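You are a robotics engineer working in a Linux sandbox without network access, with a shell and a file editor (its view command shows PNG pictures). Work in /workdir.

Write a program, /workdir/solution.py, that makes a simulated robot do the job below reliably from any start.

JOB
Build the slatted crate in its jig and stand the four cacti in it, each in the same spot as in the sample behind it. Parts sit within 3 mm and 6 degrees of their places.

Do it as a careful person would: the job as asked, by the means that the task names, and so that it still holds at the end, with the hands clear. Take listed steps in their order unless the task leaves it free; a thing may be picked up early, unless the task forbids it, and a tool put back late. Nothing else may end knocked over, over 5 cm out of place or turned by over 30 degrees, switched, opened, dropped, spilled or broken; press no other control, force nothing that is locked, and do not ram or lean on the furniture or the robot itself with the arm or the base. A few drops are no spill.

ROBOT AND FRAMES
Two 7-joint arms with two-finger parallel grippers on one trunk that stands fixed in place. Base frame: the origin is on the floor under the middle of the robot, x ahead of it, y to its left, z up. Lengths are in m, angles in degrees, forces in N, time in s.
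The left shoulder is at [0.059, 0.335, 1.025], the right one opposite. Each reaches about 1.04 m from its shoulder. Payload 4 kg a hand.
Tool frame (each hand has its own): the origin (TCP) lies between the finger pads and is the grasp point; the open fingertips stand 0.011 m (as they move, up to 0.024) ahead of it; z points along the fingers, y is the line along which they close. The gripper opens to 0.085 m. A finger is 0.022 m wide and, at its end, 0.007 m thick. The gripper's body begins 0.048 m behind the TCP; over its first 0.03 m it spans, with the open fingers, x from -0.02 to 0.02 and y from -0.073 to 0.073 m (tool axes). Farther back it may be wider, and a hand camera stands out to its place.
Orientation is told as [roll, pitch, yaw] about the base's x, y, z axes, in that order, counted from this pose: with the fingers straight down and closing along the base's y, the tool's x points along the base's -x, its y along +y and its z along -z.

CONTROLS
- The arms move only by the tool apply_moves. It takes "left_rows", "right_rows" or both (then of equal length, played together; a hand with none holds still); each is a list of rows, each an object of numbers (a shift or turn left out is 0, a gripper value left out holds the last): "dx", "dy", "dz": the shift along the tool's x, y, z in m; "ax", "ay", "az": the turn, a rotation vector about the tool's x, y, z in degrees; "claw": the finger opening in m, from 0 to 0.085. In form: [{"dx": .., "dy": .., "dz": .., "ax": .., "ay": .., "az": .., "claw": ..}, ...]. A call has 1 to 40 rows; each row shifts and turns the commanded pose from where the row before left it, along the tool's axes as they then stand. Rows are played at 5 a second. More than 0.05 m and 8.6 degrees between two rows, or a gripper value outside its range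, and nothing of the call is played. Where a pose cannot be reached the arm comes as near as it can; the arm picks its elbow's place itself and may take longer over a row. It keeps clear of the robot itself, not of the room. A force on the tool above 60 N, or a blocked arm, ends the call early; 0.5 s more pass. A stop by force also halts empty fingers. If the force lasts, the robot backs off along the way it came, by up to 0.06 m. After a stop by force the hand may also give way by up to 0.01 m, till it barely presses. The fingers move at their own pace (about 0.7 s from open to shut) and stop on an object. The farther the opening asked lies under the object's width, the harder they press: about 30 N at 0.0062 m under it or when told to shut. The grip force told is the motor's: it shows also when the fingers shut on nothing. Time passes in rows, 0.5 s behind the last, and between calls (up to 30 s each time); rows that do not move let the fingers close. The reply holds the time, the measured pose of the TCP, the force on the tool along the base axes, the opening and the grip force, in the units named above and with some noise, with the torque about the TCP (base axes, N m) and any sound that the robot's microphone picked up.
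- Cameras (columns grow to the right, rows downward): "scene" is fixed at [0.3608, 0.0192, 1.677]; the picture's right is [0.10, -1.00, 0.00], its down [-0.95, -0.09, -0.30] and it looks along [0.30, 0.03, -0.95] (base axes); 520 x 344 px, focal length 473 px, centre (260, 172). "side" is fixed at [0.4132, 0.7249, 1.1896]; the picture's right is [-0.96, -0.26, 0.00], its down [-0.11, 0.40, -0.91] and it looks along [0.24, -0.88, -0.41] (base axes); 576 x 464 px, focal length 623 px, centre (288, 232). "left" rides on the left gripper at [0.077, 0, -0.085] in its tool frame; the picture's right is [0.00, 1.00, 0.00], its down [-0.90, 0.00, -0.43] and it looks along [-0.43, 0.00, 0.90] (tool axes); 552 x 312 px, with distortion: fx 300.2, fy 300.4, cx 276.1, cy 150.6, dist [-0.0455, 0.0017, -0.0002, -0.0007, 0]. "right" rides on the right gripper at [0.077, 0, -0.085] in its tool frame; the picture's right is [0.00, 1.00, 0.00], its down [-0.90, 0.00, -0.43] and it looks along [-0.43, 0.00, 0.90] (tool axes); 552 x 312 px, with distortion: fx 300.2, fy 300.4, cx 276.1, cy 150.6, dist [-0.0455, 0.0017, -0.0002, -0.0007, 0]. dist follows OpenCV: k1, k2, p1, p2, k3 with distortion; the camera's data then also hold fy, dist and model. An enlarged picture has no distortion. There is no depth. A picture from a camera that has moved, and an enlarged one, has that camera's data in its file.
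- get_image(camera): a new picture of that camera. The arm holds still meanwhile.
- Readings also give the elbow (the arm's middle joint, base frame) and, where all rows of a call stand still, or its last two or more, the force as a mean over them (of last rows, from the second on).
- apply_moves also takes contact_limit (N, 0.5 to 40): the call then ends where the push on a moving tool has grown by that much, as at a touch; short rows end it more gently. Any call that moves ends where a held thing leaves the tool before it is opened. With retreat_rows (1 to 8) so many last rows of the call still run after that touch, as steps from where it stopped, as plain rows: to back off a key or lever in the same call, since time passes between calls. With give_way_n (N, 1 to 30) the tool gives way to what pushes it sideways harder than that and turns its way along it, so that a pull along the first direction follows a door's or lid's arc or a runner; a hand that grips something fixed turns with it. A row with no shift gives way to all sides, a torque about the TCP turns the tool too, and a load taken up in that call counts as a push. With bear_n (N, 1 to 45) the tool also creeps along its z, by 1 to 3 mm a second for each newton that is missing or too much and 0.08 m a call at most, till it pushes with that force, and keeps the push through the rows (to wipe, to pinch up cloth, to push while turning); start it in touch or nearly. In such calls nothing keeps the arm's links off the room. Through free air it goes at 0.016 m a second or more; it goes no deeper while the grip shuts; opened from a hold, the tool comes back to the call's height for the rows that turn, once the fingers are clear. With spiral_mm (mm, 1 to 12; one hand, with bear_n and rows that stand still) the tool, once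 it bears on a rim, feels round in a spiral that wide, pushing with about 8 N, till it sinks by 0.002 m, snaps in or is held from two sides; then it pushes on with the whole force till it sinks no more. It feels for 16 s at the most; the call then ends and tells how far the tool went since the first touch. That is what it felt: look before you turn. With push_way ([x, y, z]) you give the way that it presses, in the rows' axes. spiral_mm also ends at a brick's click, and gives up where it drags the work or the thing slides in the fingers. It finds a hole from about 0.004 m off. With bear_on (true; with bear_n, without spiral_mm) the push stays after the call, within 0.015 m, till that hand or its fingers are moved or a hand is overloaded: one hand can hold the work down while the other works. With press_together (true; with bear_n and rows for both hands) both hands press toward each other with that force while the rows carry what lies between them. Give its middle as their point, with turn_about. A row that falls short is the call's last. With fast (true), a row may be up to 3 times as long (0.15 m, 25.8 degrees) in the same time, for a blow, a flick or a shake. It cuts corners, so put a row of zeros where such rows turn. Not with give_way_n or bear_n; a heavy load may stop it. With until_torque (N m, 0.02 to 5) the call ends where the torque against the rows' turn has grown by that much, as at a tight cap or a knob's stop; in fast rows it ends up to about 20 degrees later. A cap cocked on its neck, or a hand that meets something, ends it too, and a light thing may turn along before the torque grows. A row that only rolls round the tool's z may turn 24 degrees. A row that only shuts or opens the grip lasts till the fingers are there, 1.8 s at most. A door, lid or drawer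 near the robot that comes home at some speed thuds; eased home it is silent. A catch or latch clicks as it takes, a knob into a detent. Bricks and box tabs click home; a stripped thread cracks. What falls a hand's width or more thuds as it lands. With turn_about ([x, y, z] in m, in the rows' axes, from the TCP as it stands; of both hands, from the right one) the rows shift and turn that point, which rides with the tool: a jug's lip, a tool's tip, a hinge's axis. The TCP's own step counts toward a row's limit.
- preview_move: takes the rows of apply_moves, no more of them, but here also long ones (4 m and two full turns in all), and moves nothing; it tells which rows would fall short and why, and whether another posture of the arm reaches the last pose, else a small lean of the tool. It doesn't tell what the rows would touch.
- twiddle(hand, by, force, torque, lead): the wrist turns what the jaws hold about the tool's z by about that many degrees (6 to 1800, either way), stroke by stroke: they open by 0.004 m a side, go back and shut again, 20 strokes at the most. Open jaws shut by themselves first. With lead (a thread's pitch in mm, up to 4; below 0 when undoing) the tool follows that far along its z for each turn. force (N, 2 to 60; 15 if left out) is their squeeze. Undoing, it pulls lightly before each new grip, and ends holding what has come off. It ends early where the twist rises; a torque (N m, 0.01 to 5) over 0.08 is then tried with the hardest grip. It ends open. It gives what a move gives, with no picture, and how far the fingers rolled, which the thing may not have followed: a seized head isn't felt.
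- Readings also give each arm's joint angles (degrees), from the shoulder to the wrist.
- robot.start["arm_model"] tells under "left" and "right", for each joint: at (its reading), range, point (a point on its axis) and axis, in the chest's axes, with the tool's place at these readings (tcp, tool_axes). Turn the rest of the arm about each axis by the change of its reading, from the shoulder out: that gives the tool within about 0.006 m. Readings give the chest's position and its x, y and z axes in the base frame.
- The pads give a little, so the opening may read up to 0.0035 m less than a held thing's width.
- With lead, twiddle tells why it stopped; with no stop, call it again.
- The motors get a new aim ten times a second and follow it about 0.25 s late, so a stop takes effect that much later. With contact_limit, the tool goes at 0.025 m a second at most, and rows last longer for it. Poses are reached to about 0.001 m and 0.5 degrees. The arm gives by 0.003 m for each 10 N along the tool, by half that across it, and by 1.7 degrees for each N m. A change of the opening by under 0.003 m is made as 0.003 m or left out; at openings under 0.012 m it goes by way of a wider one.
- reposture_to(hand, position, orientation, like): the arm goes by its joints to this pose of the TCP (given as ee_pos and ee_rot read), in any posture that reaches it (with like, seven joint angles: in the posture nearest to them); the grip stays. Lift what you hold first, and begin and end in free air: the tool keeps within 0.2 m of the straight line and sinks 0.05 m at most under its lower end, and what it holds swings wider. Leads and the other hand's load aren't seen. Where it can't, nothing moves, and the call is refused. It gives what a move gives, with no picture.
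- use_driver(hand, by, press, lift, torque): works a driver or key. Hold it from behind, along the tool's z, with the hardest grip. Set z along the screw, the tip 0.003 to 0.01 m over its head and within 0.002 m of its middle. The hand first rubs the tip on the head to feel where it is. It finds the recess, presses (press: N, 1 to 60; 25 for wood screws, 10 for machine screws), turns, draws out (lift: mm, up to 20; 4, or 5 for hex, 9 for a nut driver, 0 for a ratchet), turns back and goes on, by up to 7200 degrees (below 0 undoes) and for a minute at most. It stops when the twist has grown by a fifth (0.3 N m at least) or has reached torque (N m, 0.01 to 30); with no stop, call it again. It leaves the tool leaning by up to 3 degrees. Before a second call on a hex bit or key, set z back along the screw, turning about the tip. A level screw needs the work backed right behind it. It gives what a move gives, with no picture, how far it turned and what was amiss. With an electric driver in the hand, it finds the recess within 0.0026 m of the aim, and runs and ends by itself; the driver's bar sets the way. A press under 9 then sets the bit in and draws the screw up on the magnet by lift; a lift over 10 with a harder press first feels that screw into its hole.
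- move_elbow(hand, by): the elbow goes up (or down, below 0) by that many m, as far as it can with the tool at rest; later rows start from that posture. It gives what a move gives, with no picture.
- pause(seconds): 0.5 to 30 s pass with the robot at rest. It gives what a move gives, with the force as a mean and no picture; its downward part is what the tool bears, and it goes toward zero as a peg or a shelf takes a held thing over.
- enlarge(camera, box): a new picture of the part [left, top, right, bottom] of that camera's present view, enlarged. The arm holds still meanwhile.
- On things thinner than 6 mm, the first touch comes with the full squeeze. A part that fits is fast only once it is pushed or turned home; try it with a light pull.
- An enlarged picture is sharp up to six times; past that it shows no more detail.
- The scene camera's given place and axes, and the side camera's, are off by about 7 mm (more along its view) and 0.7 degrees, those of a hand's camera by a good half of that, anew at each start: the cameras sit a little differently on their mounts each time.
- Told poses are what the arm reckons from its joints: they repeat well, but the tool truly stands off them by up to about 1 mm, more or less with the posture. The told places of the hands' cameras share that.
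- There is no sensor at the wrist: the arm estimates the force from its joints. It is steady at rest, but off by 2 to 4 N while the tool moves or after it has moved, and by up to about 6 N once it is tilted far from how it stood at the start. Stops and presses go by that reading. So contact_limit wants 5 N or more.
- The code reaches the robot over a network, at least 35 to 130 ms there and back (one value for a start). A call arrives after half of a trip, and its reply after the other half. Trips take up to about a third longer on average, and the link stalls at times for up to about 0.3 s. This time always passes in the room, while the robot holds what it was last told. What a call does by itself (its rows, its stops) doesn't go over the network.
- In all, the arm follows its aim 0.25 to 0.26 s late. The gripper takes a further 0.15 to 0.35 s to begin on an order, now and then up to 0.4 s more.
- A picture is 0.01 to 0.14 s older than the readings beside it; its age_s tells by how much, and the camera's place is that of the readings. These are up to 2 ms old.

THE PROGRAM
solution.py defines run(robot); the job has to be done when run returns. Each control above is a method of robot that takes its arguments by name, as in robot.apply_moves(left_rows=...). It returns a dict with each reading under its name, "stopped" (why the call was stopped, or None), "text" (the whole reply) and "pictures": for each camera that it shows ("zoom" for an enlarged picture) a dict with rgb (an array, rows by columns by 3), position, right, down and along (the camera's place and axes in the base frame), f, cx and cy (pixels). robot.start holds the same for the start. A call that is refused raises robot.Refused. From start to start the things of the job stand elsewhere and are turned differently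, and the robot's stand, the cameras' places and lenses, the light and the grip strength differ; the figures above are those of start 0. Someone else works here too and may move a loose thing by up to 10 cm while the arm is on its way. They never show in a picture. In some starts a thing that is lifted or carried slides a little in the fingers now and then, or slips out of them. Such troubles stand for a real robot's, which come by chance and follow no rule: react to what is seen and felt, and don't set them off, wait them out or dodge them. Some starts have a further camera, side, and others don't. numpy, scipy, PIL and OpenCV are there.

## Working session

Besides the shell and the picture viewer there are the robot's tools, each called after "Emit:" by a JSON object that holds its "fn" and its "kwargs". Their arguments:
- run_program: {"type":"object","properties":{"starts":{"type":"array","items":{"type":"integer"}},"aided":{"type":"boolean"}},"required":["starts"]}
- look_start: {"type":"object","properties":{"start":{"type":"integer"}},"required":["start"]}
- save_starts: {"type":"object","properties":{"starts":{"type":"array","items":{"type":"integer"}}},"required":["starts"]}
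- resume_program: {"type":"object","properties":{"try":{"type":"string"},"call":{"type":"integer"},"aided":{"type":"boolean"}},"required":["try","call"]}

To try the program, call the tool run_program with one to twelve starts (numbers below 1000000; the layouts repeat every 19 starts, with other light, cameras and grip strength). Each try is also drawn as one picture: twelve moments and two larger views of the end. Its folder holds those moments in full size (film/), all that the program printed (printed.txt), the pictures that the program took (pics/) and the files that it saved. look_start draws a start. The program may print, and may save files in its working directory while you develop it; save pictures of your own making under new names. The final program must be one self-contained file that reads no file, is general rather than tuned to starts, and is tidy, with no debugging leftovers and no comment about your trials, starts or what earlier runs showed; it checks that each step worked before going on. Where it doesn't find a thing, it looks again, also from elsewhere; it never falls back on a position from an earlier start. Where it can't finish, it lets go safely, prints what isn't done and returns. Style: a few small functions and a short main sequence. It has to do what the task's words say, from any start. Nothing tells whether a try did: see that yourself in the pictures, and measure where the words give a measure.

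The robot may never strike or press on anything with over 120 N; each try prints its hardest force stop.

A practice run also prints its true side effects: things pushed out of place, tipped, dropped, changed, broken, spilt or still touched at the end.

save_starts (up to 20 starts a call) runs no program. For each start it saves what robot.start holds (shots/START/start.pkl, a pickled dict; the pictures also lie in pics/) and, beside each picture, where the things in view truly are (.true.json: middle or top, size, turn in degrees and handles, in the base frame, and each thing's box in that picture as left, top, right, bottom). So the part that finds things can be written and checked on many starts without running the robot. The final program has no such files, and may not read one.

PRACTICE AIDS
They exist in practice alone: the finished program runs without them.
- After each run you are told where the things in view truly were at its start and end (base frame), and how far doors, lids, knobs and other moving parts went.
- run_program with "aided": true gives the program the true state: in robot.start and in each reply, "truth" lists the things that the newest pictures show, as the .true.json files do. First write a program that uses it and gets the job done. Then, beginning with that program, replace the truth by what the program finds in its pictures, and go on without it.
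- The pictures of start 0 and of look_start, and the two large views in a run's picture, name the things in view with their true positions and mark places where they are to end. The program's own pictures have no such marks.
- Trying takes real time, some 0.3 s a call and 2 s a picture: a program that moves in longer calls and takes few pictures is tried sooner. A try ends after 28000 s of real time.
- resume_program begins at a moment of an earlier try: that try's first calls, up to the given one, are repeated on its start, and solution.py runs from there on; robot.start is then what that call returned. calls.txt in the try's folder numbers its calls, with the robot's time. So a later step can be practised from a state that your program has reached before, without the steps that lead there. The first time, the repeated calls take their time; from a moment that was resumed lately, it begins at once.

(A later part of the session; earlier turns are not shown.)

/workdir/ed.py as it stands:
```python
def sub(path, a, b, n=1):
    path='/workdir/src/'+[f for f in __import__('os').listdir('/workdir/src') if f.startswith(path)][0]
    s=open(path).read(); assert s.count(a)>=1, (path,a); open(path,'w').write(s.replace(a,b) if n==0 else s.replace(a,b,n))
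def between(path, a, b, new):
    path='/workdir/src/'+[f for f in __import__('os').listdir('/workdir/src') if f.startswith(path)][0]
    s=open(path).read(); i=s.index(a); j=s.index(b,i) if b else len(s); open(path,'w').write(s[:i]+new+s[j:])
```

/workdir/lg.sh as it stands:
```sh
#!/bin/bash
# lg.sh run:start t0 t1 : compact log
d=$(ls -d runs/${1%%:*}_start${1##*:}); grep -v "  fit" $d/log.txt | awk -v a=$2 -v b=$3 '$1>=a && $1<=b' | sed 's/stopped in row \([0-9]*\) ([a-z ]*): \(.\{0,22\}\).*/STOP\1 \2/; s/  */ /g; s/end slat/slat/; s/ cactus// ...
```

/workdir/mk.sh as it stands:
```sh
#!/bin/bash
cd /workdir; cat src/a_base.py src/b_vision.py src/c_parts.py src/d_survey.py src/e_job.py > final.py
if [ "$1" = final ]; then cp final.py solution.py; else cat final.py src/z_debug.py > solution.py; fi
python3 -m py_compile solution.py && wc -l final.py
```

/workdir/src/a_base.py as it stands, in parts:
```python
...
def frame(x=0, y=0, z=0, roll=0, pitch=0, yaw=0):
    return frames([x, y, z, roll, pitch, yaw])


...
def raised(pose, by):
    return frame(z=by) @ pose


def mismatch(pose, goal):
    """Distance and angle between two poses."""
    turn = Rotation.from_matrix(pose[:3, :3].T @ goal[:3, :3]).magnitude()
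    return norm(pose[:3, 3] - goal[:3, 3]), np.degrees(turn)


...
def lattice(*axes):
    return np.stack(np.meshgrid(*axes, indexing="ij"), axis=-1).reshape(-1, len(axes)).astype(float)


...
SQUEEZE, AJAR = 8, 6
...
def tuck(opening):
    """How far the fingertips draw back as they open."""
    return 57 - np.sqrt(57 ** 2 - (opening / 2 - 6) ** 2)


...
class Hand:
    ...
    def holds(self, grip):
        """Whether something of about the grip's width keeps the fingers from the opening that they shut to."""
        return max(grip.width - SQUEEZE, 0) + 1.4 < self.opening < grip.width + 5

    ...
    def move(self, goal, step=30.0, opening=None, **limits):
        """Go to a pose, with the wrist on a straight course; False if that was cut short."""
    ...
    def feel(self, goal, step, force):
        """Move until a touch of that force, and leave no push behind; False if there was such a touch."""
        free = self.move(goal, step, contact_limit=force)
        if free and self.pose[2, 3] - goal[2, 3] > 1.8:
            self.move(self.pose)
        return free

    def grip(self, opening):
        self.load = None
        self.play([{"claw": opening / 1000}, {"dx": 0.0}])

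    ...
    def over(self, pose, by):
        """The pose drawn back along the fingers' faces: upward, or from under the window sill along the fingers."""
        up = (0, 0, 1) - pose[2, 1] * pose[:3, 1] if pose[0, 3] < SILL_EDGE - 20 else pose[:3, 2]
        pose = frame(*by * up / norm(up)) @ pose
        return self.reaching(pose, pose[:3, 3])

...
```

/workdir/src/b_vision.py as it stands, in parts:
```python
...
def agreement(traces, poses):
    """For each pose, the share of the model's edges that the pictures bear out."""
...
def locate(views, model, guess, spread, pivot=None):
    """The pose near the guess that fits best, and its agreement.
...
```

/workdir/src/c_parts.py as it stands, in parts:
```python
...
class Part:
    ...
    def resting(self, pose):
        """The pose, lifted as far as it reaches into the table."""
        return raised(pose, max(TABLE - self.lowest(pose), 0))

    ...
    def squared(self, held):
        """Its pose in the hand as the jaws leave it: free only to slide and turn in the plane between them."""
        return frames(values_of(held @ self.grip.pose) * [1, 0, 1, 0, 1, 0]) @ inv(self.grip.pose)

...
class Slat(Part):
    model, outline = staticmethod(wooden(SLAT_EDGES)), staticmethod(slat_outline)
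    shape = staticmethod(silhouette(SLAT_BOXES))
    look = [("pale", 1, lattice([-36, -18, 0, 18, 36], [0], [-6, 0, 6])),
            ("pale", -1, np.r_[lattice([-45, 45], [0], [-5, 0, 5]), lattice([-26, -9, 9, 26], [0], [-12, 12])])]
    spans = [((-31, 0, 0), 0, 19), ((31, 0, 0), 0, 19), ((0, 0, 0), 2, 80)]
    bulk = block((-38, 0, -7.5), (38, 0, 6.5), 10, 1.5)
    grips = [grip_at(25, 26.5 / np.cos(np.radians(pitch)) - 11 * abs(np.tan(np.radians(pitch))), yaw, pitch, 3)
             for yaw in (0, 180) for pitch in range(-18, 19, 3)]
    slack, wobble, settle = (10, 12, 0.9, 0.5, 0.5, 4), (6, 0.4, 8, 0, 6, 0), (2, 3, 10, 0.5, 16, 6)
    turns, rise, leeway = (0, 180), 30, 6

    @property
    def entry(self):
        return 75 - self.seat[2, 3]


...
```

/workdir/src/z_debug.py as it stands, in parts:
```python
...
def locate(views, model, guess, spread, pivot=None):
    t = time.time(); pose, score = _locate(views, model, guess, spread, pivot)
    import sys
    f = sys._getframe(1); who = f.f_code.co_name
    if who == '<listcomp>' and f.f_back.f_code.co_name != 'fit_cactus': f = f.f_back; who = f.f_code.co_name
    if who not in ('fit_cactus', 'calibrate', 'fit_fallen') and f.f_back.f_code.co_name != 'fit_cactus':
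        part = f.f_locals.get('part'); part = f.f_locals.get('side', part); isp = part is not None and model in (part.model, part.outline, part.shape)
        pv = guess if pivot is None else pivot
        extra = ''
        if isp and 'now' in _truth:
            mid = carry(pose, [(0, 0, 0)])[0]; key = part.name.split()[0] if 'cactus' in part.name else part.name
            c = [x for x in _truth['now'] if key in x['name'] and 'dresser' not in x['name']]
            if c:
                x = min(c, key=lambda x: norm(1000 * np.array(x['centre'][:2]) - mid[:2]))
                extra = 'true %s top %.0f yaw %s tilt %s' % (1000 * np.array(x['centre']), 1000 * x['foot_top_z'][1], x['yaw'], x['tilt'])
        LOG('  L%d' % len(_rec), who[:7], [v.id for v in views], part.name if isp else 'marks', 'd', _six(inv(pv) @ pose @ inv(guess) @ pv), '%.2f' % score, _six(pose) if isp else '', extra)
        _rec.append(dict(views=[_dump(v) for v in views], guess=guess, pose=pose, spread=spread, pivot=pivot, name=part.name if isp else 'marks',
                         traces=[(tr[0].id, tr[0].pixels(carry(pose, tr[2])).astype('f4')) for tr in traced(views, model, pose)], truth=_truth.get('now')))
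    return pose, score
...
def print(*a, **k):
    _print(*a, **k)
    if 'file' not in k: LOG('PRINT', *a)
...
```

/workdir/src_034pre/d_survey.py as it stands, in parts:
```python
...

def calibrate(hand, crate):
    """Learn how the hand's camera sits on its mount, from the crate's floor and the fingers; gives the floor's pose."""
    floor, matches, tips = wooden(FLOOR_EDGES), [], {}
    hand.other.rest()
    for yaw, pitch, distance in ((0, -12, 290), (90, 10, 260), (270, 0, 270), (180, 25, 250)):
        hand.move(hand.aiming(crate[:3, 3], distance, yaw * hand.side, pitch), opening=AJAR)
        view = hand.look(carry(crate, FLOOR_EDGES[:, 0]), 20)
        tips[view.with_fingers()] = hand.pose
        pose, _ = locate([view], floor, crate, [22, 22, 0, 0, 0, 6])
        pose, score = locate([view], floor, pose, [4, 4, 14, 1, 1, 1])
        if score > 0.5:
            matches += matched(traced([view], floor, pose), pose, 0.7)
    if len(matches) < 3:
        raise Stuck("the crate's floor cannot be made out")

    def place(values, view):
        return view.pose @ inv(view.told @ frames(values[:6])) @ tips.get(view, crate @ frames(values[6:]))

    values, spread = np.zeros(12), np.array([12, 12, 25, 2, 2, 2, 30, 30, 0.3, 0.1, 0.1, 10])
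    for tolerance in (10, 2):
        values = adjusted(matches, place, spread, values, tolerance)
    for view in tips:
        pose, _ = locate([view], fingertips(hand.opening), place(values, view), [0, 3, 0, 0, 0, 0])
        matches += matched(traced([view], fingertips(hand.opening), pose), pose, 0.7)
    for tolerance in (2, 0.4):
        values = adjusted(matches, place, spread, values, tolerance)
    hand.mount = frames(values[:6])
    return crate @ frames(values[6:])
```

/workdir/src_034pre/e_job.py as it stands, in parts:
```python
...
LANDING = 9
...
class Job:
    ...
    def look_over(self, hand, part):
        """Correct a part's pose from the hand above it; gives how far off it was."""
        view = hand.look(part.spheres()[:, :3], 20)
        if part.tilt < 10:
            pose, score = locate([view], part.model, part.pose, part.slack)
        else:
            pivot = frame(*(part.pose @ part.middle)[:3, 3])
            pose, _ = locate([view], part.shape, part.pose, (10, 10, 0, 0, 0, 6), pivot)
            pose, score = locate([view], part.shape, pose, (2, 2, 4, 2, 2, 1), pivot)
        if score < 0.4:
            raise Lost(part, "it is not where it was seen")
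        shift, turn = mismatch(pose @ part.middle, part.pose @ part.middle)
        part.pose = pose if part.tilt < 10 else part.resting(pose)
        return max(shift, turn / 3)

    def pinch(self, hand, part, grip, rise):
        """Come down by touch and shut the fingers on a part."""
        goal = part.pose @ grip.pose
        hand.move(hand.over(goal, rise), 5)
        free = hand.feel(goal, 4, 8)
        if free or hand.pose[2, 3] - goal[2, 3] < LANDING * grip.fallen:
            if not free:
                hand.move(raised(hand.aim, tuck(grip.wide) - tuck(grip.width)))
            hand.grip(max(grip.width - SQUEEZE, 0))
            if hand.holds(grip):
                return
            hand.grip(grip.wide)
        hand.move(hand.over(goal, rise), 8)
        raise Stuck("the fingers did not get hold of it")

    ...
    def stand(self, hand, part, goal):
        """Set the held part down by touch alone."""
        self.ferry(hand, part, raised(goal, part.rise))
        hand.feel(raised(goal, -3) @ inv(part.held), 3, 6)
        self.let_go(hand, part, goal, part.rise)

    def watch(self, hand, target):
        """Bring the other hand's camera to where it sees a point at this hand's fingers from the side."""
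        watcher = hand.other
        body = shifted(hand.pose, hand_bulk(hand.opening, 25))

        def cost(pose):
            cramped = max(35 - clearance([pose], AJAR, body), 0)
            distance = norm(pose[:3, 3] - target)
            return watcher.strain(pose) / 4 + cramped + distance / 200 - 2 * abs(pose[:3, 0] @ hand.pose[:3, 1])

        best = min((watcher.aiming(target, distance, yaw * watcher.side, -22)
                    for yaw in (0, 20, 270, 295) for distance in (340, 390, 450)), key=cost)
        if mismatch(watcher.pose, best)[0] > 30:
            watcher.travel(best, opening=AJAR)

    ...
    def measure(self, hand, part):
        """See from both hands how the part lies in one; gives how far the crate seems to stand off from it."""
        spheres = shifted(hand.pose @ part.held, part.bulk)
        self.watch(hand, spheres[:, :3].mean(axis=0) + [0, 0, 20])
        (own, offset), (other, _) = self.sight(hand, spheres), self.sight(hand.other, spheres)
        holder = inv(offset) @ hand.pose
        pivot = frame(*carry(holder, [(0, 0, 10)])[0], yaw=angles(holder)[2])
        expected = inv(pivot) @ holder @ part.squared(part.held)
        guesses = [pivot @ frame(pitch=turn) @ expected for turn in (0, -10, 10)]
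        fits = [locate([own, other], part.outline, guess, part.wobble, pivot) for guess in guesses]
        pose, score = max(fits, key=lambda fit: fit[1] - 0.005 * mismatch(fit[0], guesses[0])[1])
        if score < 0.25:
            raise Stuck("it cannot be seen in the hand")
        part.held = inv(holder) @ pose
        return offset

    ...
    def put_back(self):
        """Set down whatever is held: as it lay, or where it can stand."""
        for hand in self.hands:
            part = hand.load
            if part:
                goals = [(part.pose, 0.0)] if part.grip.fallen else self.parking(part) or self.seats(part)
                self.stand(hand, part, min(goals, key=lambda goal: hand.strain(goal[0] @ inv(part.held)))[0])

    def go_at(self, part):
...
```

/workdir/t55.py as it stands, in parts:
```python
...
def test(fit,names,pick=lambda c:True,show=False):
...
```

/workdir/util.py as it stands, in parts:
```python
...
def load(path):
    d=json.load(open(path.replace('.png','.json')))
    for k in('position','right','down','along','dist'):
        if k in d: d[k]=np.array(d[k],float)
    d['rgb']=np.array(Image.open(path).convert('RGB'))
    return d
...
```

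```bash
cd /workdir && python - <<'E'
from ed import *
sub('e','yaw * watcher.side, -22)','yaw * watcher.side, -32)')
between('e','''        expected = inv(pivot) @ holder''','''        if score < 0.25:''','''        pose, score = fit_held([own, other], part, holder @ part.squared(part.held), pivot)
''')
sub('d','''def calibrate(hand, crate):''','''def fit_held(views, part, expected, pivot):
    """The best pose of a part that may have slid or turned between the fingertips (the pivot), and its agreement."""
    fits = []
    for shifts, turns in (([0], [0, -10, 10]), ([0, -11, 11, -22, 22], [0, -11, 11, -22, 22, -33, 33])):
        guesses = [pivot @ frame(x, pitch=turn) @ inv(pivot) @ expected for x, turn in lattice(shifts, turns)]
        fits += [locate(views, part.outline, guess, part.wobble, pivot) for guess in guesses]
        pose, score = max(fits, key=lambda fit: fit[1] - 0.005 * sum(mismatch(fit[0], expected)))
        if score > 0.55:
            break
    return pose, score


def calibrate(hand, crate):''')
sub('c','''    slack, wobble, settle = (10, 12, 0.9, 0.5, 0.5, 4), (6, 0.4, 8, 0, 6, 0)''','''    slack, wobble, settle = (30, 12, 0.9, 0.5, 0.5, 4), (6, 0.4, 8, 0, 6, 0)''')
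sub('c','26.5 / np.cos','26 / np.cos')
between('e','''        free = hand.feel(goal, 4, 8)''','''        hand.move(hand.over(goal, rise), 8)''','''        free = hand.feel(goal, 4, 8)
        if free or hand.pose[2, 3] - goal[2, 3] < LANDING * grip.fallen:
            for higher in (0 if free else tuck(grip.wide) - tuck(grip.width), 2):
                if higher:
                    hand.move(raised(hand.aim, higher))
                hand.grip(max(grip.width - SQUEEZE, 0))
                if hand.holds(grip):
                    return
                hand.grip(grip.wide)
''')
sub('e','''"""Come down by touch and shut the fingers on a part."""''','''"""Come down by touch and shut the fingers on a part; if they catch on something else, a little higher."""''')
sub('e','''        part.pose = pose if part.tilt < 10 else part.resting(pose)
''','''        part.pose = pose if part.tilt < 10 else part.resting(pose)
        if part.flat and mismatch(pose, part.slot)[0] < 4:
            part.slot = pose
''')
sub('e','''            if part:
                goals =''','''            if part:
                if part.flat and not part.grip.fallen:
                    part.held = inv(part.grip.pose)
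                goals =''')
sub('e','''"""Set down whatever is held: as it lay, or where it can stand."""''','''"""Set down whatever is held: as it lay, or where it can stand. A wooden part levels itself as it lands."""''')
sub('z',"""    if who not in ('fit_cactus',""","""    if who == 'fit_held': who = 'measure'
    if who not in ('fit_cactus',""")
E
cat > t59.py <<'E'
from t55 import *
def new(c,V,part):
    t=time.time(); r=fit_held(V,part,c['guess'],c['pivot'])
    if time.time()-t>3: print('slow',c['run'],c['i'],round(time.time()-t,1))
    return r
test(new,sys.argv[1].split(','),show=True,pick=lambda c:c['run']!='027_start16')
E
export OMP_NUM_THREADS=1; time python t59.py "end slat,saguaro" | cut -c1-120 | awk '/slow/{n++; s+=$4; next} {print} END{print n, s/n}'
```

```text
end slat old 239 med [-0.4  0.1  0.6  0.3] 68% [1.  0.8 0.9 1.2] 95% [2.8 1.9 2.7 4.1]
end slat new 239 med [-0.4  0.1  0.5  0.3] 68% [1.  0.8 1.  1.3] 95% [2.5 1.6 2.1 4. ]
   score [0.41 0.59 0.74]
     027_start10 111 [ 6.   0.2  1.6 -1.4] 0.73 tilt 3 old [ 6.   0.2  1.6 -1.3]
     027_start10 116 [ 6.1  0.3  1.4 -1.3] 0.70 tilt 3 old [ 0.9  0.3  1.2 -1.2]
     028_start12 30 [ 0.5  0.5 -0.7  4.5] 0.50 tilt 0 old [ 0.5  0.6 -0.8  4.5]
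     028_start13 74 [-0.8  0.2  4.3  5.2] 0.76 tilt 3 old [-0.6  1.   3.5  5.5]
     028_start13 115 [-0.6  0.6  2.6  4.3] 0.78 tilt 1 old [-0.6  0.8  2.3  4. ]
     028_start13 125 [ -1.9   0.8   6.1 -10.4] 0.77 tilt 13 old [ -1.9   0.9   6.2 -10.3]
     028_start13 130 [ -1.3   1.2   6.3 -10.6] 0.79 tilt 11 old [ -1.1   1.5   6.7 -10.2]
     028_start13 150 [-1.6 -0.2 -1.1  4. ] 0.64 tilt 0 old [-1.5  0.9 -0.3  0.7]
     028_start15 40 [ 5.3 -0.5  2.3 -1. ] 0.45 tilt 4 old [ 1.  -0.4  2.5  0.8]
     028_start15 189 [-3.6 -0.9  1.8  1. ] 0.64 tilt 6 old [-3.6 -0.3  1.1  1. ]
     028_start15 204 [-2.4 -1.4  4.8  6.6] 0.59 tilt 17 old [-0.4 -1.3 -2.1 -6.3]
     033_start22 124 [  2.8   0.2  -5.4 -15.7] 0.71 tilt 28 old [  2.3   0.3  -5.8 -16.4]
     033_start22 129 [ 1.   0.6 -3.4 -6.6] 0.63 tilt 16 old [ 1.   0.6 -3.5 -6.8]
     033_start22 135 [19.   0.3 -1.3  0.3] 0.49 tilt 0 old [18.8  0.4  0.6  1.3]
     033_start22 160 [5.7 0.5 0.1 0.9] 0.55 tilt 7 old [5.7 0.5 0.1 1. ]
     033_start24 109 [-2.6 -0.3 -0.5  5.3] 0.64 tilt 2 old [-2.5 -0.3 -0.3  5.6]
     033_start24 114 [-2.9 -0.  -2.2  5.4] 0.68 tilt 2 old [-2.8  0.  -1.8  4.4]
     033_start24 159 [-1.4 -0.2 -3.1 -6.8] 0.66 tilt 9 old [-1.4 -0.2 -3.1 -6.7]
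     033_start24 164 [-1.8  0.4 -1.2 -4.1] 0.71 tilt 6 old [-1.8  0.4 -1.2 -4.1]
saguaro old 32 med [0.1 0.6 2.8 0.4] 68% [0.8 0.7 1.2 1. ] 95% [1.7 1.8 2.  3.2]
saguaro new 32 med [ 0.2  0.2 -0.5  0.7] 68% [0.6 0.7 0.5 1.4] 95% [1.4 1.1 1.5 2.9]
   score [0.58 0.64 0.69]
12 4.24167
real	1m49.753s
user	3m18.822s
sys	0m13.844s
```

```bash
cd /workdir && ./mk.sh && cat st.py
```

```text
1458 final.py
# tries per insertion and other per-part statistics
import sys,glob,re
for d in sorted(sum([glob.glob('runs/'+a.replace(':','*_start')+('' if ':' in a else '*')) for a in sys.argv[1:]],[])):
    out=[];cur=None
    for l in open(d+'/log.txt'):
        w=l.split()
        if len(w)>2 and w[1]=='plan':
            name=w[3] if w[2]=='end' else w[2][:4]
            hand='L' if ' left ' in l else 'R' if ' right ' in l else '-'
            if cur is None or cur['m'] or cur['n']!=name or cur['x']: cur=dict(n=name,h=hand,m=0,x='',t=w[0]); out.append(cur)
        elif cur is not None:
            if ' measure ' in l: cur['m']+=1
            if 'PRINT' in l and ':' in l: cur['x']+='!'+l.split(':',1)[1].strip()[:22]
            if ' straigh' in l: cur['x']+='+S'
    print(d[5:],' '.join('%s%s%d%s'%(c['n'],c['h'],c['m'],c['x']) for c in out))
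```

Emit:
{"fn": "run_program", "kwargs": {"starts": [27,28,32,23], "aided": true}}

```text
start 27: the program ran to its end; ended at 359 s after 259 calls; force stops 0; side effects: crate cluster is still touched; picture: runs/034_start27/film.png
truly, at the start (base frame, m): slatted crate side middle [0.727, -0.185, 0.769], turned -90.0 degrees; slatted crate side middle [0.775, -0.185, 0.769], turned -90.0 degrees; eared end slat middle [0.626, 0.231, 0.744], turned -90.0 degrees; eared end slat middle [0.626, 0.195, 0.744], turned -90.0 degrees; eared end slat middle [0.626, 0.159, 0.744], turned -90.0 degrees; eared end slat middle [0.74, 0.231, 0.744], turned -90.0 degrees; eared end slat middle [0.74, 0.195, 0.744], turned -90.0 degrees; eared end slat middle [0.74, 0.159, 0.744], turned -90.0 degrees; big potted barrel cactus middle [0.635, -0.131, 0.76], turned -179.0 degrees; big potted cluster cactus middle [0.617, 0.127, 0.77], turned -68.0 degrees; big potted saguaro cactus middle [0.533, 0.009, 0.777], turned 163.0 degrees; big potted column cactus middle [0.572, -0.192, 0.772], turned 77.0 degrees; dresser cornice middle [0.537, 0.4, 0.739], turned -90.0 degrees; dresser shelf middle [0.601, 0.385, 0.748], turned -90.0 degrees; dresser shelf middle [0.659, 0.385, 0.748], turned -90.0 degrees; plate rack middle [0.74, 0.385, 0.787], turned -90.0 degrees
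truly, at the end (base frame, m): slatted crate side middle [0.632, 0.01, 0.774], turned 90.0 degrees; slatted crate side middle [0.722, 0.011, 0.774], turned -90.0 degrees; eared end slat middle [0.626, 0.231, 0.744], turned -90.0 degrees; eared end slat middle [0.626, 0.195, 0.744], turned -90.0 degrees; eared end slat middle [0.626, 0.159, 0.744], turned -90.0 degrees; eared end slat middle [0.74, 0.231, 0.744], turned -90.0 degrees; eared end slat middle [0.74, 0.195, 0.744], turned -90.0 degrees; eared end slat middle [0.74, 0.159, 0.744], turned -90.0 degrees; big potted barrel cactus middle [0.635, -0.131, 0.76], turned -179.0 degrees; big potted cluster cactus middle [0.45, 0.359, 1.023], turned 146.0 degrees; big potted saguaro cactus middle [0.533, 0.009, 0.777], turned 163.0 degrees; big potted column cactus middle [0.572, -0.192, 0.772], turned 77.0 degrees; dresser cornice middle [0.537, 0.4, 0.739], turned -90.0 degrees; dresser shelf middle [0.601, 0.385, 0.748], turned -90.0 degrees; dresser shelf middle [0.659, 0.385, 0.748], turned -90.0 degrees; plate rack middle [0.74, 0.385, 0.787], turned -90.0 degrees
side: the hand was stopped on its way
end slat: the hand was stopped on its way
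end slat: the hand was stopped on its way
end slat: the hand was stopped on its way
end slat: the hand was stopped on its way
end slat: the hand was stopped on its way
end slat: the hand was stopped on its way
end slat: the hand was stopped on its way
end slat: the hand was stopped on its way
end slat: the hand was stopped on its way
end slat: the hand was stopped on its way
end slat: the hand was stopped on its way
end slat: the hand was stopped on its way
Stopped, as the end slat could not be put in its place. Not done: end slat, end slat, end slat, end slat, end slat, end slat, barrel cactus, column cactus, cluster cactus, saguaro cactus.

start 28: the program ran to its end; ended at 1103 s after 647 calls; force stops 0; side effects: none; picture: runs/034_start28/film.png
truly, at the start (base frame, m): slatted crate side middle [0.726, -0.235, 0.769], turned -90.0 degrees; slatted crate side middle [0.774, -0.235, 0.769], turned -90.0 degrees; eared end slat middle [0.626, 0.181, 0.744], turned -90.0 degrees; eared end slat middle [0.626, 0.145, 0.744], turned -90.0 degrees; eared end slat middle [0.626, 0.109, 0.744], turned -90.0 degrees; eared end slat middle [0.74, 0.181, 0.744], turned -90.0 degrees; eared end slat middle [0.74, 0.145, 0.744], turned -90.0 degrees; eared end slat middle [0.74, 0.109, 0.744], turned -90.0 degrees; big potted barrel cactus middle [0.584, -0.305, 0.76], turned -123.0 degrees; big potted cluster cactus middle [0.571, -0.186, 0.77], turned -105.0 degrees; big potted saguaro cactus middle [0.814, -0.275, 0.777], turned -178.0 degrees; big potted column cactus middle [0.547, 0.017, 0.772], turned -18.0 degrees; dresser cornice middle [0.537, 0.35, 0.739], turned -90.0 degrees; dresser shelf middle [0.601, 0.335, 0.748], turned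 -90.0 degrees; dresser shelf middle [0.659, 0.335, 0.748], turned -90.0 degrees; plate rack middle [0.74, 0.335, 0.787], turned -90.0 degrees
truly, at the end (base frame, m): slatted crate side middle [0.633, -0.04, 0.773], turned 90.0 degrees; slatted crate side middle [0.721, -0.04, 0.773], turned -90.0 degrees; eared end slat middle [0.678, -0.098, 0.795], turned -90.0 degrees; eared end slat middle [0.677, -0.098, 0.776], turned -90.0 degrees; eared end slat middle [0.677, -0.098, 0.757], turned -90.0 degrees; eared end slat middle [0.678, 0.018, 0.795], turned -90.0 degrees; eared end slat middle [0.678, 0.018, 0.776], turned -90.0 degrees; eared end slat middle [0.678, 0.018, 0.757], turned -90.0 degrees; big potted barrel cactus middle [0.659, -0.016, 0.769], turned -143.0 degrees; big potted cluster cactus middle [0.659, -0.063, 0.779], turned -91.0 degrees; big potted saguaro cactus middle [0.694, -0.017, 0.786], turned -175.0 degrees; big potted column cactus middle [0.694, -0.062, 0.781], turned -26.0 degrees; dresser cornice middle [0.537, 0.35, 0.739], turned -90.0 degrees; dresser shelf middle [0.601, 0.335, 0.748], turned -90.0 degrees; dresser shelf middle [0.659, 0.335, 0.748], turned -90.0 degrees; dresser base middle [0.668, 0.525, 0.765], turned -90.0 degrees

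start 32: the program ran to its end; ended at 1008 s after 585 calls; force stops 0; side effects: none; picture: runs/034_start32/film.png
truly, at the start (base frame, m): slatted crate side middle [0.726, -0.135, 0.769], turned -90.0 degrees; slatted crate side middle [0.774, -0.135, 0.769], turned -90.0 degrees; eared end slat middle [0.626, 0.281, 0.744], turned -90.0 degrees; eared end slat middle [0.626, 0.245, 0.744], turned -90.0 degrees; eared end slat middle [0.626, 0.209, 0.744], turned -90.0 degrees; eared end slat middle [0.74, 0.281, 0.744], turned -90.0 degrees; eared end slat middle [0.74, 0.245, 0.744], turned -90.0 degrees; eared end slat middle [0.74, 0.209, 0.744], turned -90.0 degrees; big potted barrel cactus middle [0.578, -0.056, 0.76], turned -24.0 degrees; big potted cluster cactus middle [0.629, -0.205, 0.77], turned 1.0 degrees; big potted saguaro cactus middle [0.818, -0.124, 0.777], turned -106.0 degrees; big potted column cactus middle [0.758, -0.246, 0.772], turned -147.0 degrees; dresser cornice middle [0.537, 0.45, 0.739], turned -90.0 degrees; dresser shelf middle [0.601, 0.435, 0.748], turned -90.0 degrees; dresser shelf middle [0.659, 0.435, 0.748], turned -90.0 degrees; plate rack middle [0.74, 0.435, 0.787], turned -90.0 degrees
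truly, at the end (base frame, m): slatted crate side middle [0.634, 0.06, 0.773], turned 90.0 degrees; slatted crate side middle [0.722, 0.06, 0.773], turned -90.0 degrees; eared end slat middle [0.679, 0.002, 0.795], turned -90.0 degrees; eared end slat middle [0.679, 0.002, 0.776], turned -90.0 degrees; eared end slat middle [0.678, 0.002, 0.757], turned -90.0 degrees; eared end slat middle [0.679, 0.118, 0.795], turned -90.0 degrees; eared end slat middle [0.679, 0.118, 0.776], turned -90.0 degrees; eared end slat middle [0.679, 0.118, 0.757], turned -90.0 degrees; big potted barrel cactus middle [0.661, 0.082, 0.769], turned -18.0 degrees; big potted cluster cactus middle [0.66, 0.036, 0.779], turned 1.0 degrees; big potted saguaro cactus middle [0.697, 0.084, 0.786], turned -180.0 degrees; big potted column cactus middle [0.695, 0.036, 0.781], turned -147.0 degrees; dresser cornice middle [0.537, 0.45, 0.739], turned -90.0 degrees; dresser shelf middle [0.601, 0.435, 0.748], turned -90.0 degrees; dresser shelf middle [0.659, 0.435, 0.748], turned -90.0 degrees; plate rack middle [0.74, 0.435, 0.787], turned -90.0 degrees

start 23: the program ran to its end; ended at 1117 s after 617 calls; force stops 0; side effects: none; picture: runs/034_start23/film.png
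truly, at the start (base frame, m): slatted crate side middle [0.726, -0.235, 0.769], turned -90.0 degrees; slatted crate side middle [0.774, -0.235, 0.769], turned -90.0 degrees; eared end slat middle [0.626, 0.181, 0.744], turned -90.0 degrees; eared end slat middle [0.626, 0.145, 0.744], turned -90.0 degrees; eared end slat middle [0.626, 0.109, 0.744], turned -90.0 degrees; eared end slat middle [0.74, 0.181, 0.744], turned -90.0 degrees; eared end slat middle [0.74, 0.145, 0.744], turned -90.0 degrees; eared end slat middle [0.74, 0.109, 0.744], turned -90.0 degrees; big potted barrel cactus middle [0.639, -0.251, 0.76], turned -42.0 degrees; big potted cluster cactus middle [0.559, -0.261, 0.77], turned 113.0 degrees; big potted saguaro cactus middle [0.588, -0.169, 0.777], turned -29.0 degrees; big potted column cactus middle [0.914, -0.162, 0.772], turned -148.0 degrees; dresser shelf middle [0.601, 0.335, 0.748], turned -90.0 degrees; dresser cornice middle [0.537, 0.35, 0.739], turned -90.0 degrees; dresser shelf middle [0.659, 0.335, 0.748], turned -90.0 degrees; plate rack middle [0.74, 0.335, 0.787], turned -90.0 degrees
truly, at the end (base frame, m): slatted crate side middle [0.635, -0.04, 0.773], turned 90.0 degrees; slatted crate side middle [0.723, -0.04, 0.773], turned -90.0 degrees; eared end slat middle [0.679, -0.098, 0.795], turned -90.0 degrees; eared end slat middle [0.678, -0.098, 0.776], turned -90.0 degrees; eared end slat middle [0.679, -0.097, 0.757], turned -90.0 degrees; eared end slat middle [0.678, 0.019, 0.795], turned -90.0 degrees; eared end slat middle [0.679, 0.018, 0.776], turned -90.0 degrees; eared end slat middle [0.679, 0.018, 0.757], turned -90.0 degrees; big potted barrel cactus middle [0.661, -0.017, 0.769], turned -64.0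 degrees; big potted cluster cactus middle [0.66, -0.062, 0.779], turned 124.0 degrees; big potted saguaro cactus middle [0.696, -0.017, 0.786], turned -33.0 degrees; big potted column cactus middle [0.696, -0.062, 0.781], turned 169.0 degrees; dresser cornice middle [0.537, 0.35, 0.739], turned -90.0 degrees; dresser shelf middle [0.601, 0.335, 0.748], turned -90.0 degrees; dresser shelf middle [0.659, 0.335, 0.748], turned -90.0 degrees; dresser base middle [0.668, 0.525, 0.765], turned -90.0 degrees
```

```bash
cd /workdir && python st.py 034; ./lg.sh 034:27 150 330 'L[0-9]* sight' | cut -c1-260 | head -50; ls runs/034_start27/film
```

```text
034_start23 sideR3 sideR3 slatR6 slatL6 slatR6 slatL6 slatL6 slatL6 barrR3 coluR152 clusR3 saguL3
034_start27 sideR3 sideR3 sideL0!the hand was stopped o slat-0 clusL0!the hand was stopped o!the hand was stopped o!the hand was stopped o!the hand was stopped o!the hand was stopped o!the hand was stopped o!the hand was stopped o!the hand was stopped o!the hand was stopped o!the hand was stopped o!the hand was stopped o!the hand was stopped o!end slat, end slat, en
034_start28 sideR3 sideR3 sideR0 slatR6 slatL6 slatR9 slatL6 slatL6 slatL6 barrR3 coluR3 clusR3 saguR38 clusR3
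034_start32 sideR3 sideR3 slatL6 slatL6 slatL6 slatL6 slatL6 slatL6 barrL3 coluR3 clusR3 saguR3
 158 #124 l [537.8 107.9 1100.9] F [-1.5, -0.7, -0.6] w 6.5 g 0.0 left hand out of reach, approached as far as the arm can: row 1 (row 1: joint 1 at its end (1 is at the 
 185 #143 l [518.4 107.2 1095.2] F [-1.2, 1.3, -0.3] w 6.5 g 0.0 left hand out of reach, approached as far as the arm can: row 7 (row 7: joint 1 at its end (1 is at the s
 199 state 157 side
 199 plan side 1.2 right [0 5. -89.7] [0 5. -269.8] 3 [627.4 10.9 806.9] 0.1s
 211 L3 look_ov [164] side d [-0.9 0.2 0.2 0 0 -0.1] 0.99 [733.3 -183.5 803.2 0 0 -89.8] true [727. -185. 769.] top 803 yaw -90.0 tilt 0
 215 #166 r 8 [733.6 -184.6 804.8] F [-1.9, 2.0, 2.3] w 13.6 g 0.0 
 216 #167 r [733.6 -184.6 805. ] F [-2.2, 2.0, 2.5] w 2.7 g 24.7 
 235 #174 l [452. 45.5 980. ] F [0.2, 2.5, 2.6] w 6.5 g 0.0 left hand out of reach, approached as far as the arm can: row 13 (row 13: joint 1 at its end (1 is at the shou
 237 L6 measure [176, 178] side d [0.6 0 0.3 0 0.1 0 ] 0.80 [628. 12. 835.5 0.3 -0.1 90.4] true [634. 12. 801.] top 835 yaw 90.0 tilt 0
 237 L7 measure [176, 178] side d [1.4 0 2.4 0 6.4 0 ] 0.61 [628.1 12. 837.5 0.3 -3.8 90.4] true [634. 12. 801.] top 835 yaw 90.0 tilt 0
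 237 L8 measure [176, 178] side d [-0.3 -0.2 2.9 0 -6.8 0 ] 0.48 [628.3 11.8 838.1 0.3 3. 90.4] true [634. 12. 801.] top 835 yaw 90.0 tilt 0
 240 #180 r 7 [627.1 10.4 811. ] F [-0.7, -2.0, 1.2] w 2.7 g 24.8 
 242 #181 r 7 [627.9 10.2 809.7] F [-0.9, -1.7, 2.3] w 2.7 g 25.0 STOP6 the force on the tool 
 243 #182 r [627.3 11. 809.5] F [-0.1, -2.0, 1.2] w 12.9 g 0.1 
 247 L11 judge [185, 187] side d [-0.9 0.1 0.9 0.1 -0.1 0.1] 0.81 [627.4 10. 807.8 0.1 -0.1 90.3] true [634. 10. 773.] top 807 yaw 90.0 tilt 0
 247 L12 lean [185, 187] side d [-0.7 0.1 0.7 0.2 0 0 ] 0.81 [627.4 10.1 807.7 0.2 0 90.2] true [634. 10. 773.] top 807 yaw 90.0 tilt 0
 247 L13 lean [185, 187] side d [-0.7 0.1 0.7 0.2 0 0 ] 0.81 [627.4 10.1 807.7 0.2 0 90.2] true [634. 10. 773.] top 807 yaw 90.0 tilt 0
 247 state 187 side
 247 plan side 4.8 right [0 30. -89.7] [0 30. -89.8] 3 [728.6 11.3 806.9] 0.0s
 263 L14 look_ov [194] side d [-0.2 0.2 0.1 0 0 0 ] 0.99 [781.3 -184.1 803.1 0 0 -89.7] true [775. -185. 769.] top 803 yaw -90.0 tilt 0
 267 #196 r 8 [781.3 -190.9 803.2] F [1.5, -0.2, 3.0] w 12.9 g 0.0 
 268 #197 r [781.3 -190.8 803.3] F [1.5, -0.2, 3.2] w 3.1 g 25.4 
 284 #204 l [543.5 37.1 976.9] F [-2.5, 1.8, 2.8] w 6.5 g 0.0 left hand out of reach, approached as far as the arm can: row 13 (row 13: joint 1 at its end (1 is at the sh
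 286 L17 measure [206, 208] side d [0.1 0.1 0.3 0 -0.2 0 ] 0.95 [727.8 11.4 834.9 0.1 -0.1 -89.4] true [722. 10. 801.] top 835 yaw -90.0 tilt 0
 286 L18 measure [206, 208] side d [0.1 0.1 0.4 0 9.7 0 ] 0.95 [727.8 11.4 835. 0.1 -0.2 -89.4] true [722. 10. 801.] top 835 yaw -90.0 tilt 0
 286 L19 measure [206, 208] side d [-0.3 0.2 -2.2 0 -6.6 0 ] 0.89 [727.8 11. 832.3 0.1 3.5 -89.4] true [722. 10. 801.] top 835 yaw -90.0 tilt 0
 290 #210 r 7 [728.6 5. 808.9] F [-0.7, -0.3, 4.1] w 2.7 g 25.4 
 292 #211 r 7 [729.4 4.6 808.1] F [-1.4, -1.1, 4.2] w 2.7 g 25.1 STOP7 the force on the tool 
 293 #212 r [728.7 5.4 807.9] F [-0.9, -1.1, 2.8] w 12.9 g 0.1 
 297 L22 judge [215, 217] side d [-0.3 0 1. 0 0.7 0 ] 0.96 [728.6 10.9 807.9 0 0.8 -89.7] true [722. 11. 774.] top 808 yaw -90.0 tilt 1
 297 L23 lean [215, 217] side d [-0.1 0.2 1.1 -4.2 0 0 ] 0.79 [622.8 10.8 807.2 -4.2 0 90.2] true [632. 10. 774.] top 808 yaw 90.0 tilt 5
 297 plan side 0.1 left [0 5. 90.2] [0 5. 90.2] 3 [627.4 10.9 806.9] 0.1s
 307 #221 l [554.8 88. 948.4] F [-2.8, 0.7, 2.4] w 23.5 g 0.0 left hand out of reach, approached as far as the arm can: row 9 (row 9: joint 1 at its end (1 is at the shou
 307 PRINT side: the hand was stopped on its way
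 307 state 221 slat
 307 plan slat None 0.1s
 307 plan slat 0.3 left [0 9. 180.3] [0 9. 180.2] 3 [678.2 -46.9 757.4] 0.1s
 307 plan cluster 0.2 left [0 8. 170.7] [0 8. 177.] 19 [543.3 -89.4 729.9] 0.8s
 316 L24 look_ov [226] cluster d [1.2 -1.4 -0.1 0.2 0 -2.2] 0.85 [616.7 126.8 729.9 0.2 0 -68.5] true [617. 127. 770.] top 809 yaw -68.0 tilt 0
 321 #228 l 8 [615.3 127.6 791. ] F [-0.7, 0.8, 1.1] w 30.3 g 0.0 
 323 #229 l [614.7 126.5 791.2] F [-0.2, -1.4, 0.4] w 18.4 g 25.5 
00_0s.png
01_17s.png
02_47s.png
03_66s.png
04_89s.png
05_106s.png
06_140s.png
07_166s.png
08_212s.png
09_254s.png
10_315s.png
11_359s.png
```

View /workdir/runs/034_start27/film.png

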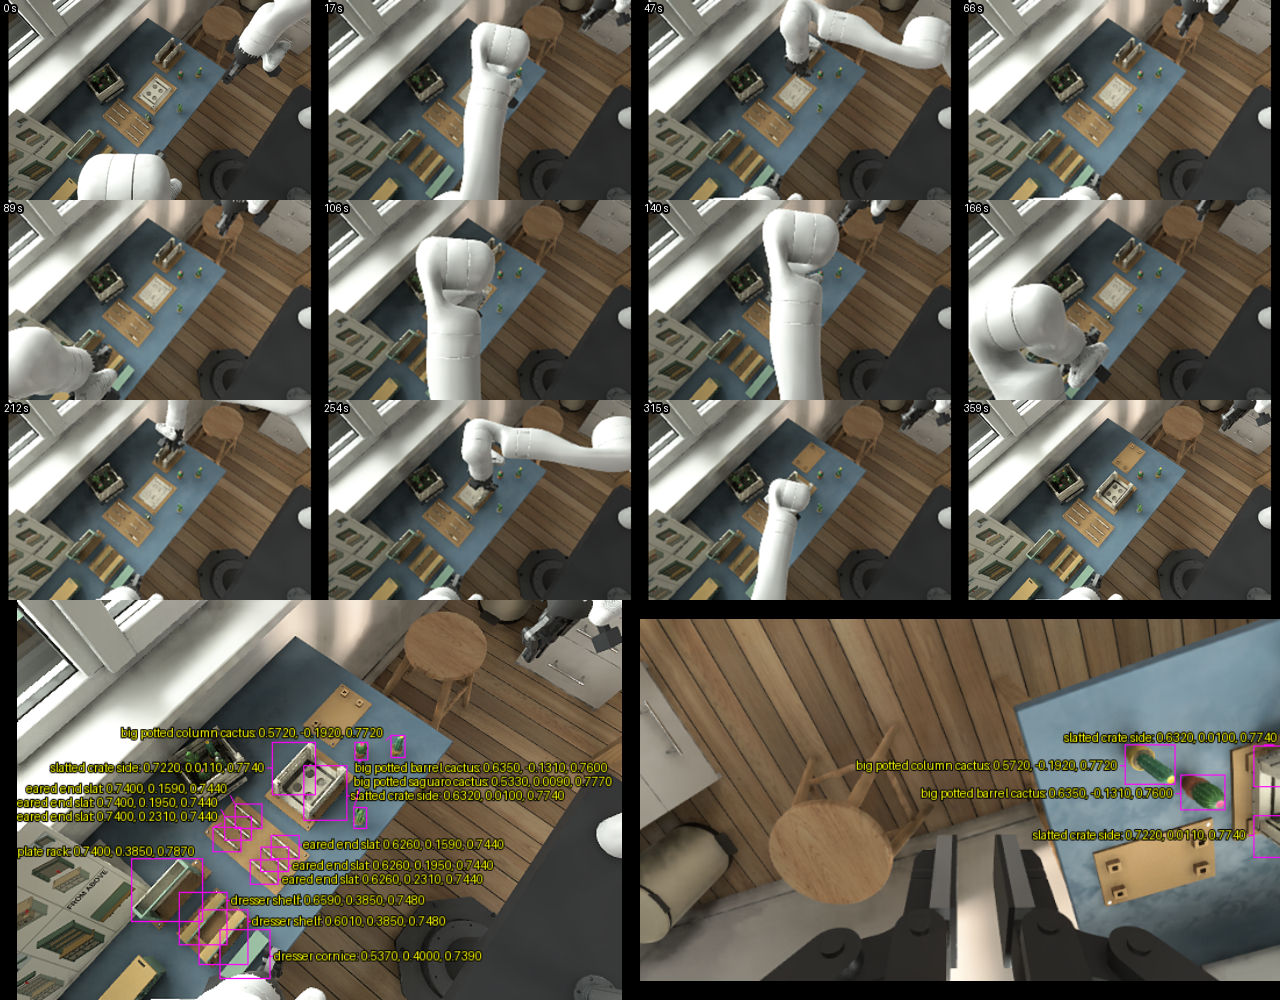

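```bash
cd /workdir && grep -n "joint 1 at" runs/034_start27/log.txt | head -3 | cut -c1-600; grep -c "joint . at" runs/03[34]_start*/log.txt runs/02[78]_start*/log.txt; grep "repos" runs/034_start27/log.txt | head; python - <<'E'
import pickle,glob
for s in range(19):
    st=pickle.load(open(f'shots/{s}/start.pkl','rb')); print(s,st['left_joint angles'],st['right_joint angles'],st['chest position'])
print(st['arm_model']['left']['range'],st['arm_model']['right']['range'])
for n,b in pickle.load(open('runs/034_start27/rec.pkl','rb'))['states'].items():
    if n!='views': b=pickle.loads(b); print(n,b['hands'][0]['reading']['left_joint angles'],b['hands'][0]['reading']['left_elbow'])
print(b['start']['left_joint angles'],b['start']['left_ee_pos'],b['start']['left_elbow'],b['start']['arm_model']['left']['range'])
E
```

```text
2:   16   #13 apply l  [ 570.    65.8 1007.1] F [-0.4, -0.4, 0.3] w 6.5 g 0.0  left hand out of reach, approached as far as the arm can: row 5 (row 5: joint 1 at its end (1 is at the shoulder); short by 0.026 m and 2.0 degrees) [175.3, -56.2, 95.4, 66.8, 61.0, 95.9, 117.0]
3:   18   #16 apply l  [ 574.6   69.9 1001.1] F [-2.7, 0.7, 0.1] w 6.5 g 0.1  left hand out of reach, approached as far as the arm can: row 2 (row 2: joint 1 at its end (1 is at the shoulder); short by 0.008 m and 6.0 degrees) [175.2, -58.1, 93.7, 65.9, 62.7, 97.4, 110.7]
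4:   21   #19 apply l  [580.5  75.7 998.3] F [-0.7, -0.6, 1.1] w 6.5 g 0.1  left hand out of reach, approached as far as the arm can: row 2 (row 2: joint 1 at its end (1 is at the shoulder); short by 0.002 m and 3.0 degrees) [175.4, -56.4, 98.3, 65.1, 59.9, 95.4, 101.9]
runs/033_start21/log.txt:0
runs/033_start22/log.txt:0
runs/033_start24/log.txt:0
runs/033_start25/log.txt:0
runs/034_start23/log.txt:0
runs/034_start27/log.txt:23
runs/034_start28/log.txt:0
runs/034_start32/log.txt:0
runs/027_start10/log.txt:0
runs/027_start16/log.txt:0
runs/027_start17/log.txt:0
runs/027_start4/log.txt:0
runs/028_start11/log.txt:0
runs/028_start12/log.txt:0
runs/028_start13/log.txt:0
runs/028_start15/log.txt:0
0 [-8.8, 28.1, -38.3, 85.8, 17.8, 72.4, 148.4] [-25.8, 31.2, -61.0, 87.3, 27.6, 77.7, 142.4] [0.0, -0.0, 1.0249]
1 [-3.0, 17.0, -36.8, 86.7, 10.2, 79.6, 145.5] [-34.3, 31.1, -73.7, 81.1, 29.8, 89.3, 142.6] [-0.0002, 0.0003, 1.0248]
2 [-6.0, 13.7, -35.1, 89.7, 8.0, 79.1, 150.2] [-15.7, 30.5, -51.8, 82.0, 24.0, 79.0, 143.3] [-0.0, -0.0001, 1.0247]
3 [-31.9, 40.3, -74.0, 82.7, 38.6, 85.5, 138.9] [-12.8, 31.8, -51.0, 80.6, 25.0, 79.0, 141.7] [0.0001, 0.0001, 1.0249]
4 [4.7, 32.6, -29.8, 79.0, 16.3, 72.7, 144.7] [-32.7, 36.9, -56.8, 81.9, 31.0, 77.7, 154.7] [0.0, -0.0, 1.0248]
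5 [-31.7, 25.2, -59.2, 88.5, 22.0, 78.8, 150.6] [-13.8, 33.5, -50.4, 86.3, 26.5, 72.8, 140.3] [-0.0, 0.0001, 1.0247]
6 [-12.8, 28.3, -46.6, 79.7, 20.4, 80.7, 146.4] [-35.6, 33.4, -76.8, 84.0, 32.5, 87.8, 139.9] [-0.0001, 0.0001, 1.0248]
7 [-2.9, 32.8, -42.0, 76.0, 21.6, 79.2, 141.5] [-22.4, 27.9, -52.3, 88.8, 22.6, 74.4, 147.4] [0.0, 0.0, 1.0249]
8 [-28.3, 29.1, -57.5, 92.8, 25.5, 72.4, 146.1] [-8.2, 31.1, -46.6, 75.8, 22.3, 82.2, 142.7] [-0.0, 0.0, 1.0247]
9 [-9.1, 26.2, -38.1, 82.2, 16.2, 77.1, 150.2] [-32.6, 36.9, -57.6, 81.0, 31.2, 78.9, 154.3] [-0.0, 0.0001, 1.0247]
10 [-8.2, 36.0, -49.3, 81.4, 27.5, 75.1, 137.3] [-8.4, 30.4, -45.2, 77.1, 21.3, 81.0, 143.9] [-0.0001, 0.0001, 1.0248]
11 [-13.8, 29.6, -43.8, 89.5, 21.3, 69.4, 146.3] [-22.1, 32.9, -62.4, 82.1, 29.0, 82.2, 139.8] [-0.0002, -0.0002, 1.025]
12 [-1.1, 20.4, -39.4, 85.8, 13.0, 78.5, 140.9] [-5.7, 31.3, -42.2, 78.8, 20.9, 77.8, 143.3] [0.0, 0.0001, 1.0249]
13 [2.8, 13.5, -25.3, 88.3, 5.8, 79.5, 151.5] [-5.7, 33.4, -43.7, 80.6, 23.2, 75.1, 140.8] [-0.0001, 0.0001, 1.0248]
14 [-3.5, 19.8, -21.8, 84.6, 7.4, 77.0, 161.1] [-26.1, 32.3, -65.1, 83.7, 29.3, 82.4, 140.6] [0.0001, -0.0, 1.0247]
15 [-9.4, 19.4, -27.4, 86.7, 9.1, 76.0, 161.1] [5.5, 22.3, -34.7, 83.6, 12.7, 78.1, 139.2] [-0.0, -0.0001, 1.0248]
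16 [-30.9, 27.9, -62.3, 87.4, 25.0, 79.8, 146.9] [9.8, 35.2, -30.2, 70.5, 17.2, 78.6, 141.3] [-0.0, 0.0002, 1.0247]
17 [-15.3, 30.0, -49.9, 83.3, 23.1, 77.1, 144.2] [-17.8, 30.3, -54.8, 80.7, 24.7, 81.5, 143.1] [-0.0, 0.0, 1.0247]
18 [-26.3, 39.2, -74.5, 83.5, 37.6, 85.4, 132.4] [2.7, 32.6, -35.9, 72.8, 18.7, 80.3, 142.7] [-0.0001, -0.0001, 1.0249]
[[-175.0, 175.0], [-126.0, 126.0], [-175.0, 175.0], [2.0, 145.0], [-175.0, 175.0], [-117.0, 117.0], [-175.0, 175.0]] [[-175.0, 175.0], [-126.0, 126.0], [-175.0, 175.0], [2.0, 145.0], [-175.0, 175.0], [-117.0, 117.0], [-175.0, 175.0]]
157 [163.6, -48.1, 96.8, 61.9, 39.2, 111.8, 128.6] [0.3598, 0.4049, 1.3101]
187 [175.3, -42.5, 94.0, 109.8, 74.1, 78.8, 74.4] [0.3399, 0.341, 1.339]
221 [175.3, -63.9, 88.5, 81.5, 77.1, 100.9, 62.2] [0.4348, 0.349, 1.2161]
[132.0, -44.7, 78.4, 90.8, 44.2, 97.5, 129.2] [0.456, 0.2955, 1.0645] [0.2632, 0.5401, 1.328] [[-175.0, 175.0], [-126.0, 126.0], [-175.0, 175.0], [2.0, 145.0], [-175.0, 175.0], [-117.0, 117.0], [-175.0, 175.0]]
```

Emit:
{"fn": "save_starts", "kwargs": {"starts": [100,101,102,103,104,105,106,107,108,109,110,111,112,113,114,115,116,117,118,119]}}

```text
shots/100: start.pkl, pics/000_scene.true.json, pics/000_right.true.json, pics/000_left.true.json, pics/000_side.true.json
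shots/101: start.pkl, pics/000_scene.true.json, pics/000_right.true.json, pics/000_left.true.json, pics/000_side.true.json
shots/102: start.pkl, pics/000_scene.true.json, pics/000_right.true.json, pics/000_left.true.json, pics/000_side.true.json
shots/103: start.pkl, pics/000_scene.true.json, pics/000_right.true.json, pics/000_left.true.json, pics/000_side.true.json
shots/104: start.pkl, pics/000_scene.true.json, pics/000_right.true.json, pics/000_left.true.json, pics/000_side.true.json
shots/105: start.pkl, pics/000_scene.true.json, pics/000_right.true.json, pics/000_left.true.json, pics/000_side.true.json
shots/106: start.pkl, pics/000_scene.true.json, pics/000_right.true.json, pics/000_left.true.json, pics/000_side.true.json
shots/107: start.pkl, pics/000_scene.true.json, pics/000_right.true.json, pics/000_left.true.json, pics/000_side.true.json
shots/108: start.pkl, pics/000_scene.true.json, pics/000_right.true.json, pics/000_left.true.json, pics/000_side.true.json
shots/109: start.pkl, pics/000_scene.true.json, pics/000_right.true.json, pics/000_left.true.json, pics/000_side.true.json
shots/110: start.pkl, pics/000_scene.true.json, pics/000_right.true.json, pics/000_left.true.json, pics/000_side.true.json
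shots/111: start.pkl, pics/000_scene.true.json, pics/000_right.true.json, pics/000_left.true.json, pics/000_side.true.json
shots/112: start.pkl, pics/000_scene.true.json, pics/000_right.true.json, pics/000_left.true.json, pics/000_side.true.json
shots/113: start.pkl, pics/000_scene.true.json, pics/000_right.true.json, pics/000_left.true.json, pics/000_side.true.json
shots/114: start.pkl, pics/000_scene.true.json, pics/000_right.true.json, pics/000_left.true.json, pics/000_side.true.json
shots/115: start.pkl, pics/000_scene.true.json, pics/000_right.true.json, pics/000_left.true.json, pics/000_side.true.json
shots/116: start.pkl, pics/000_scene.true.json, pics/000_right.true.json, pics/000_left.true.json, pics/000_side.true.json
shots/117: start.pkl, pics/000_scene.true.json, pics/000_right.true.json, pics/000_left.true.json, pics/000_side.true.json
shots/118: start.pkl, pics/000_scene.true.json, pics/000_right.true.json, pics/000_left.true.json, pics/000_side.true.json
shots/119: start.pkl, pics/000_scene.true.json, pics/000_right.true.json, pics/000_left.true.json, pics/000_side.true.json
```

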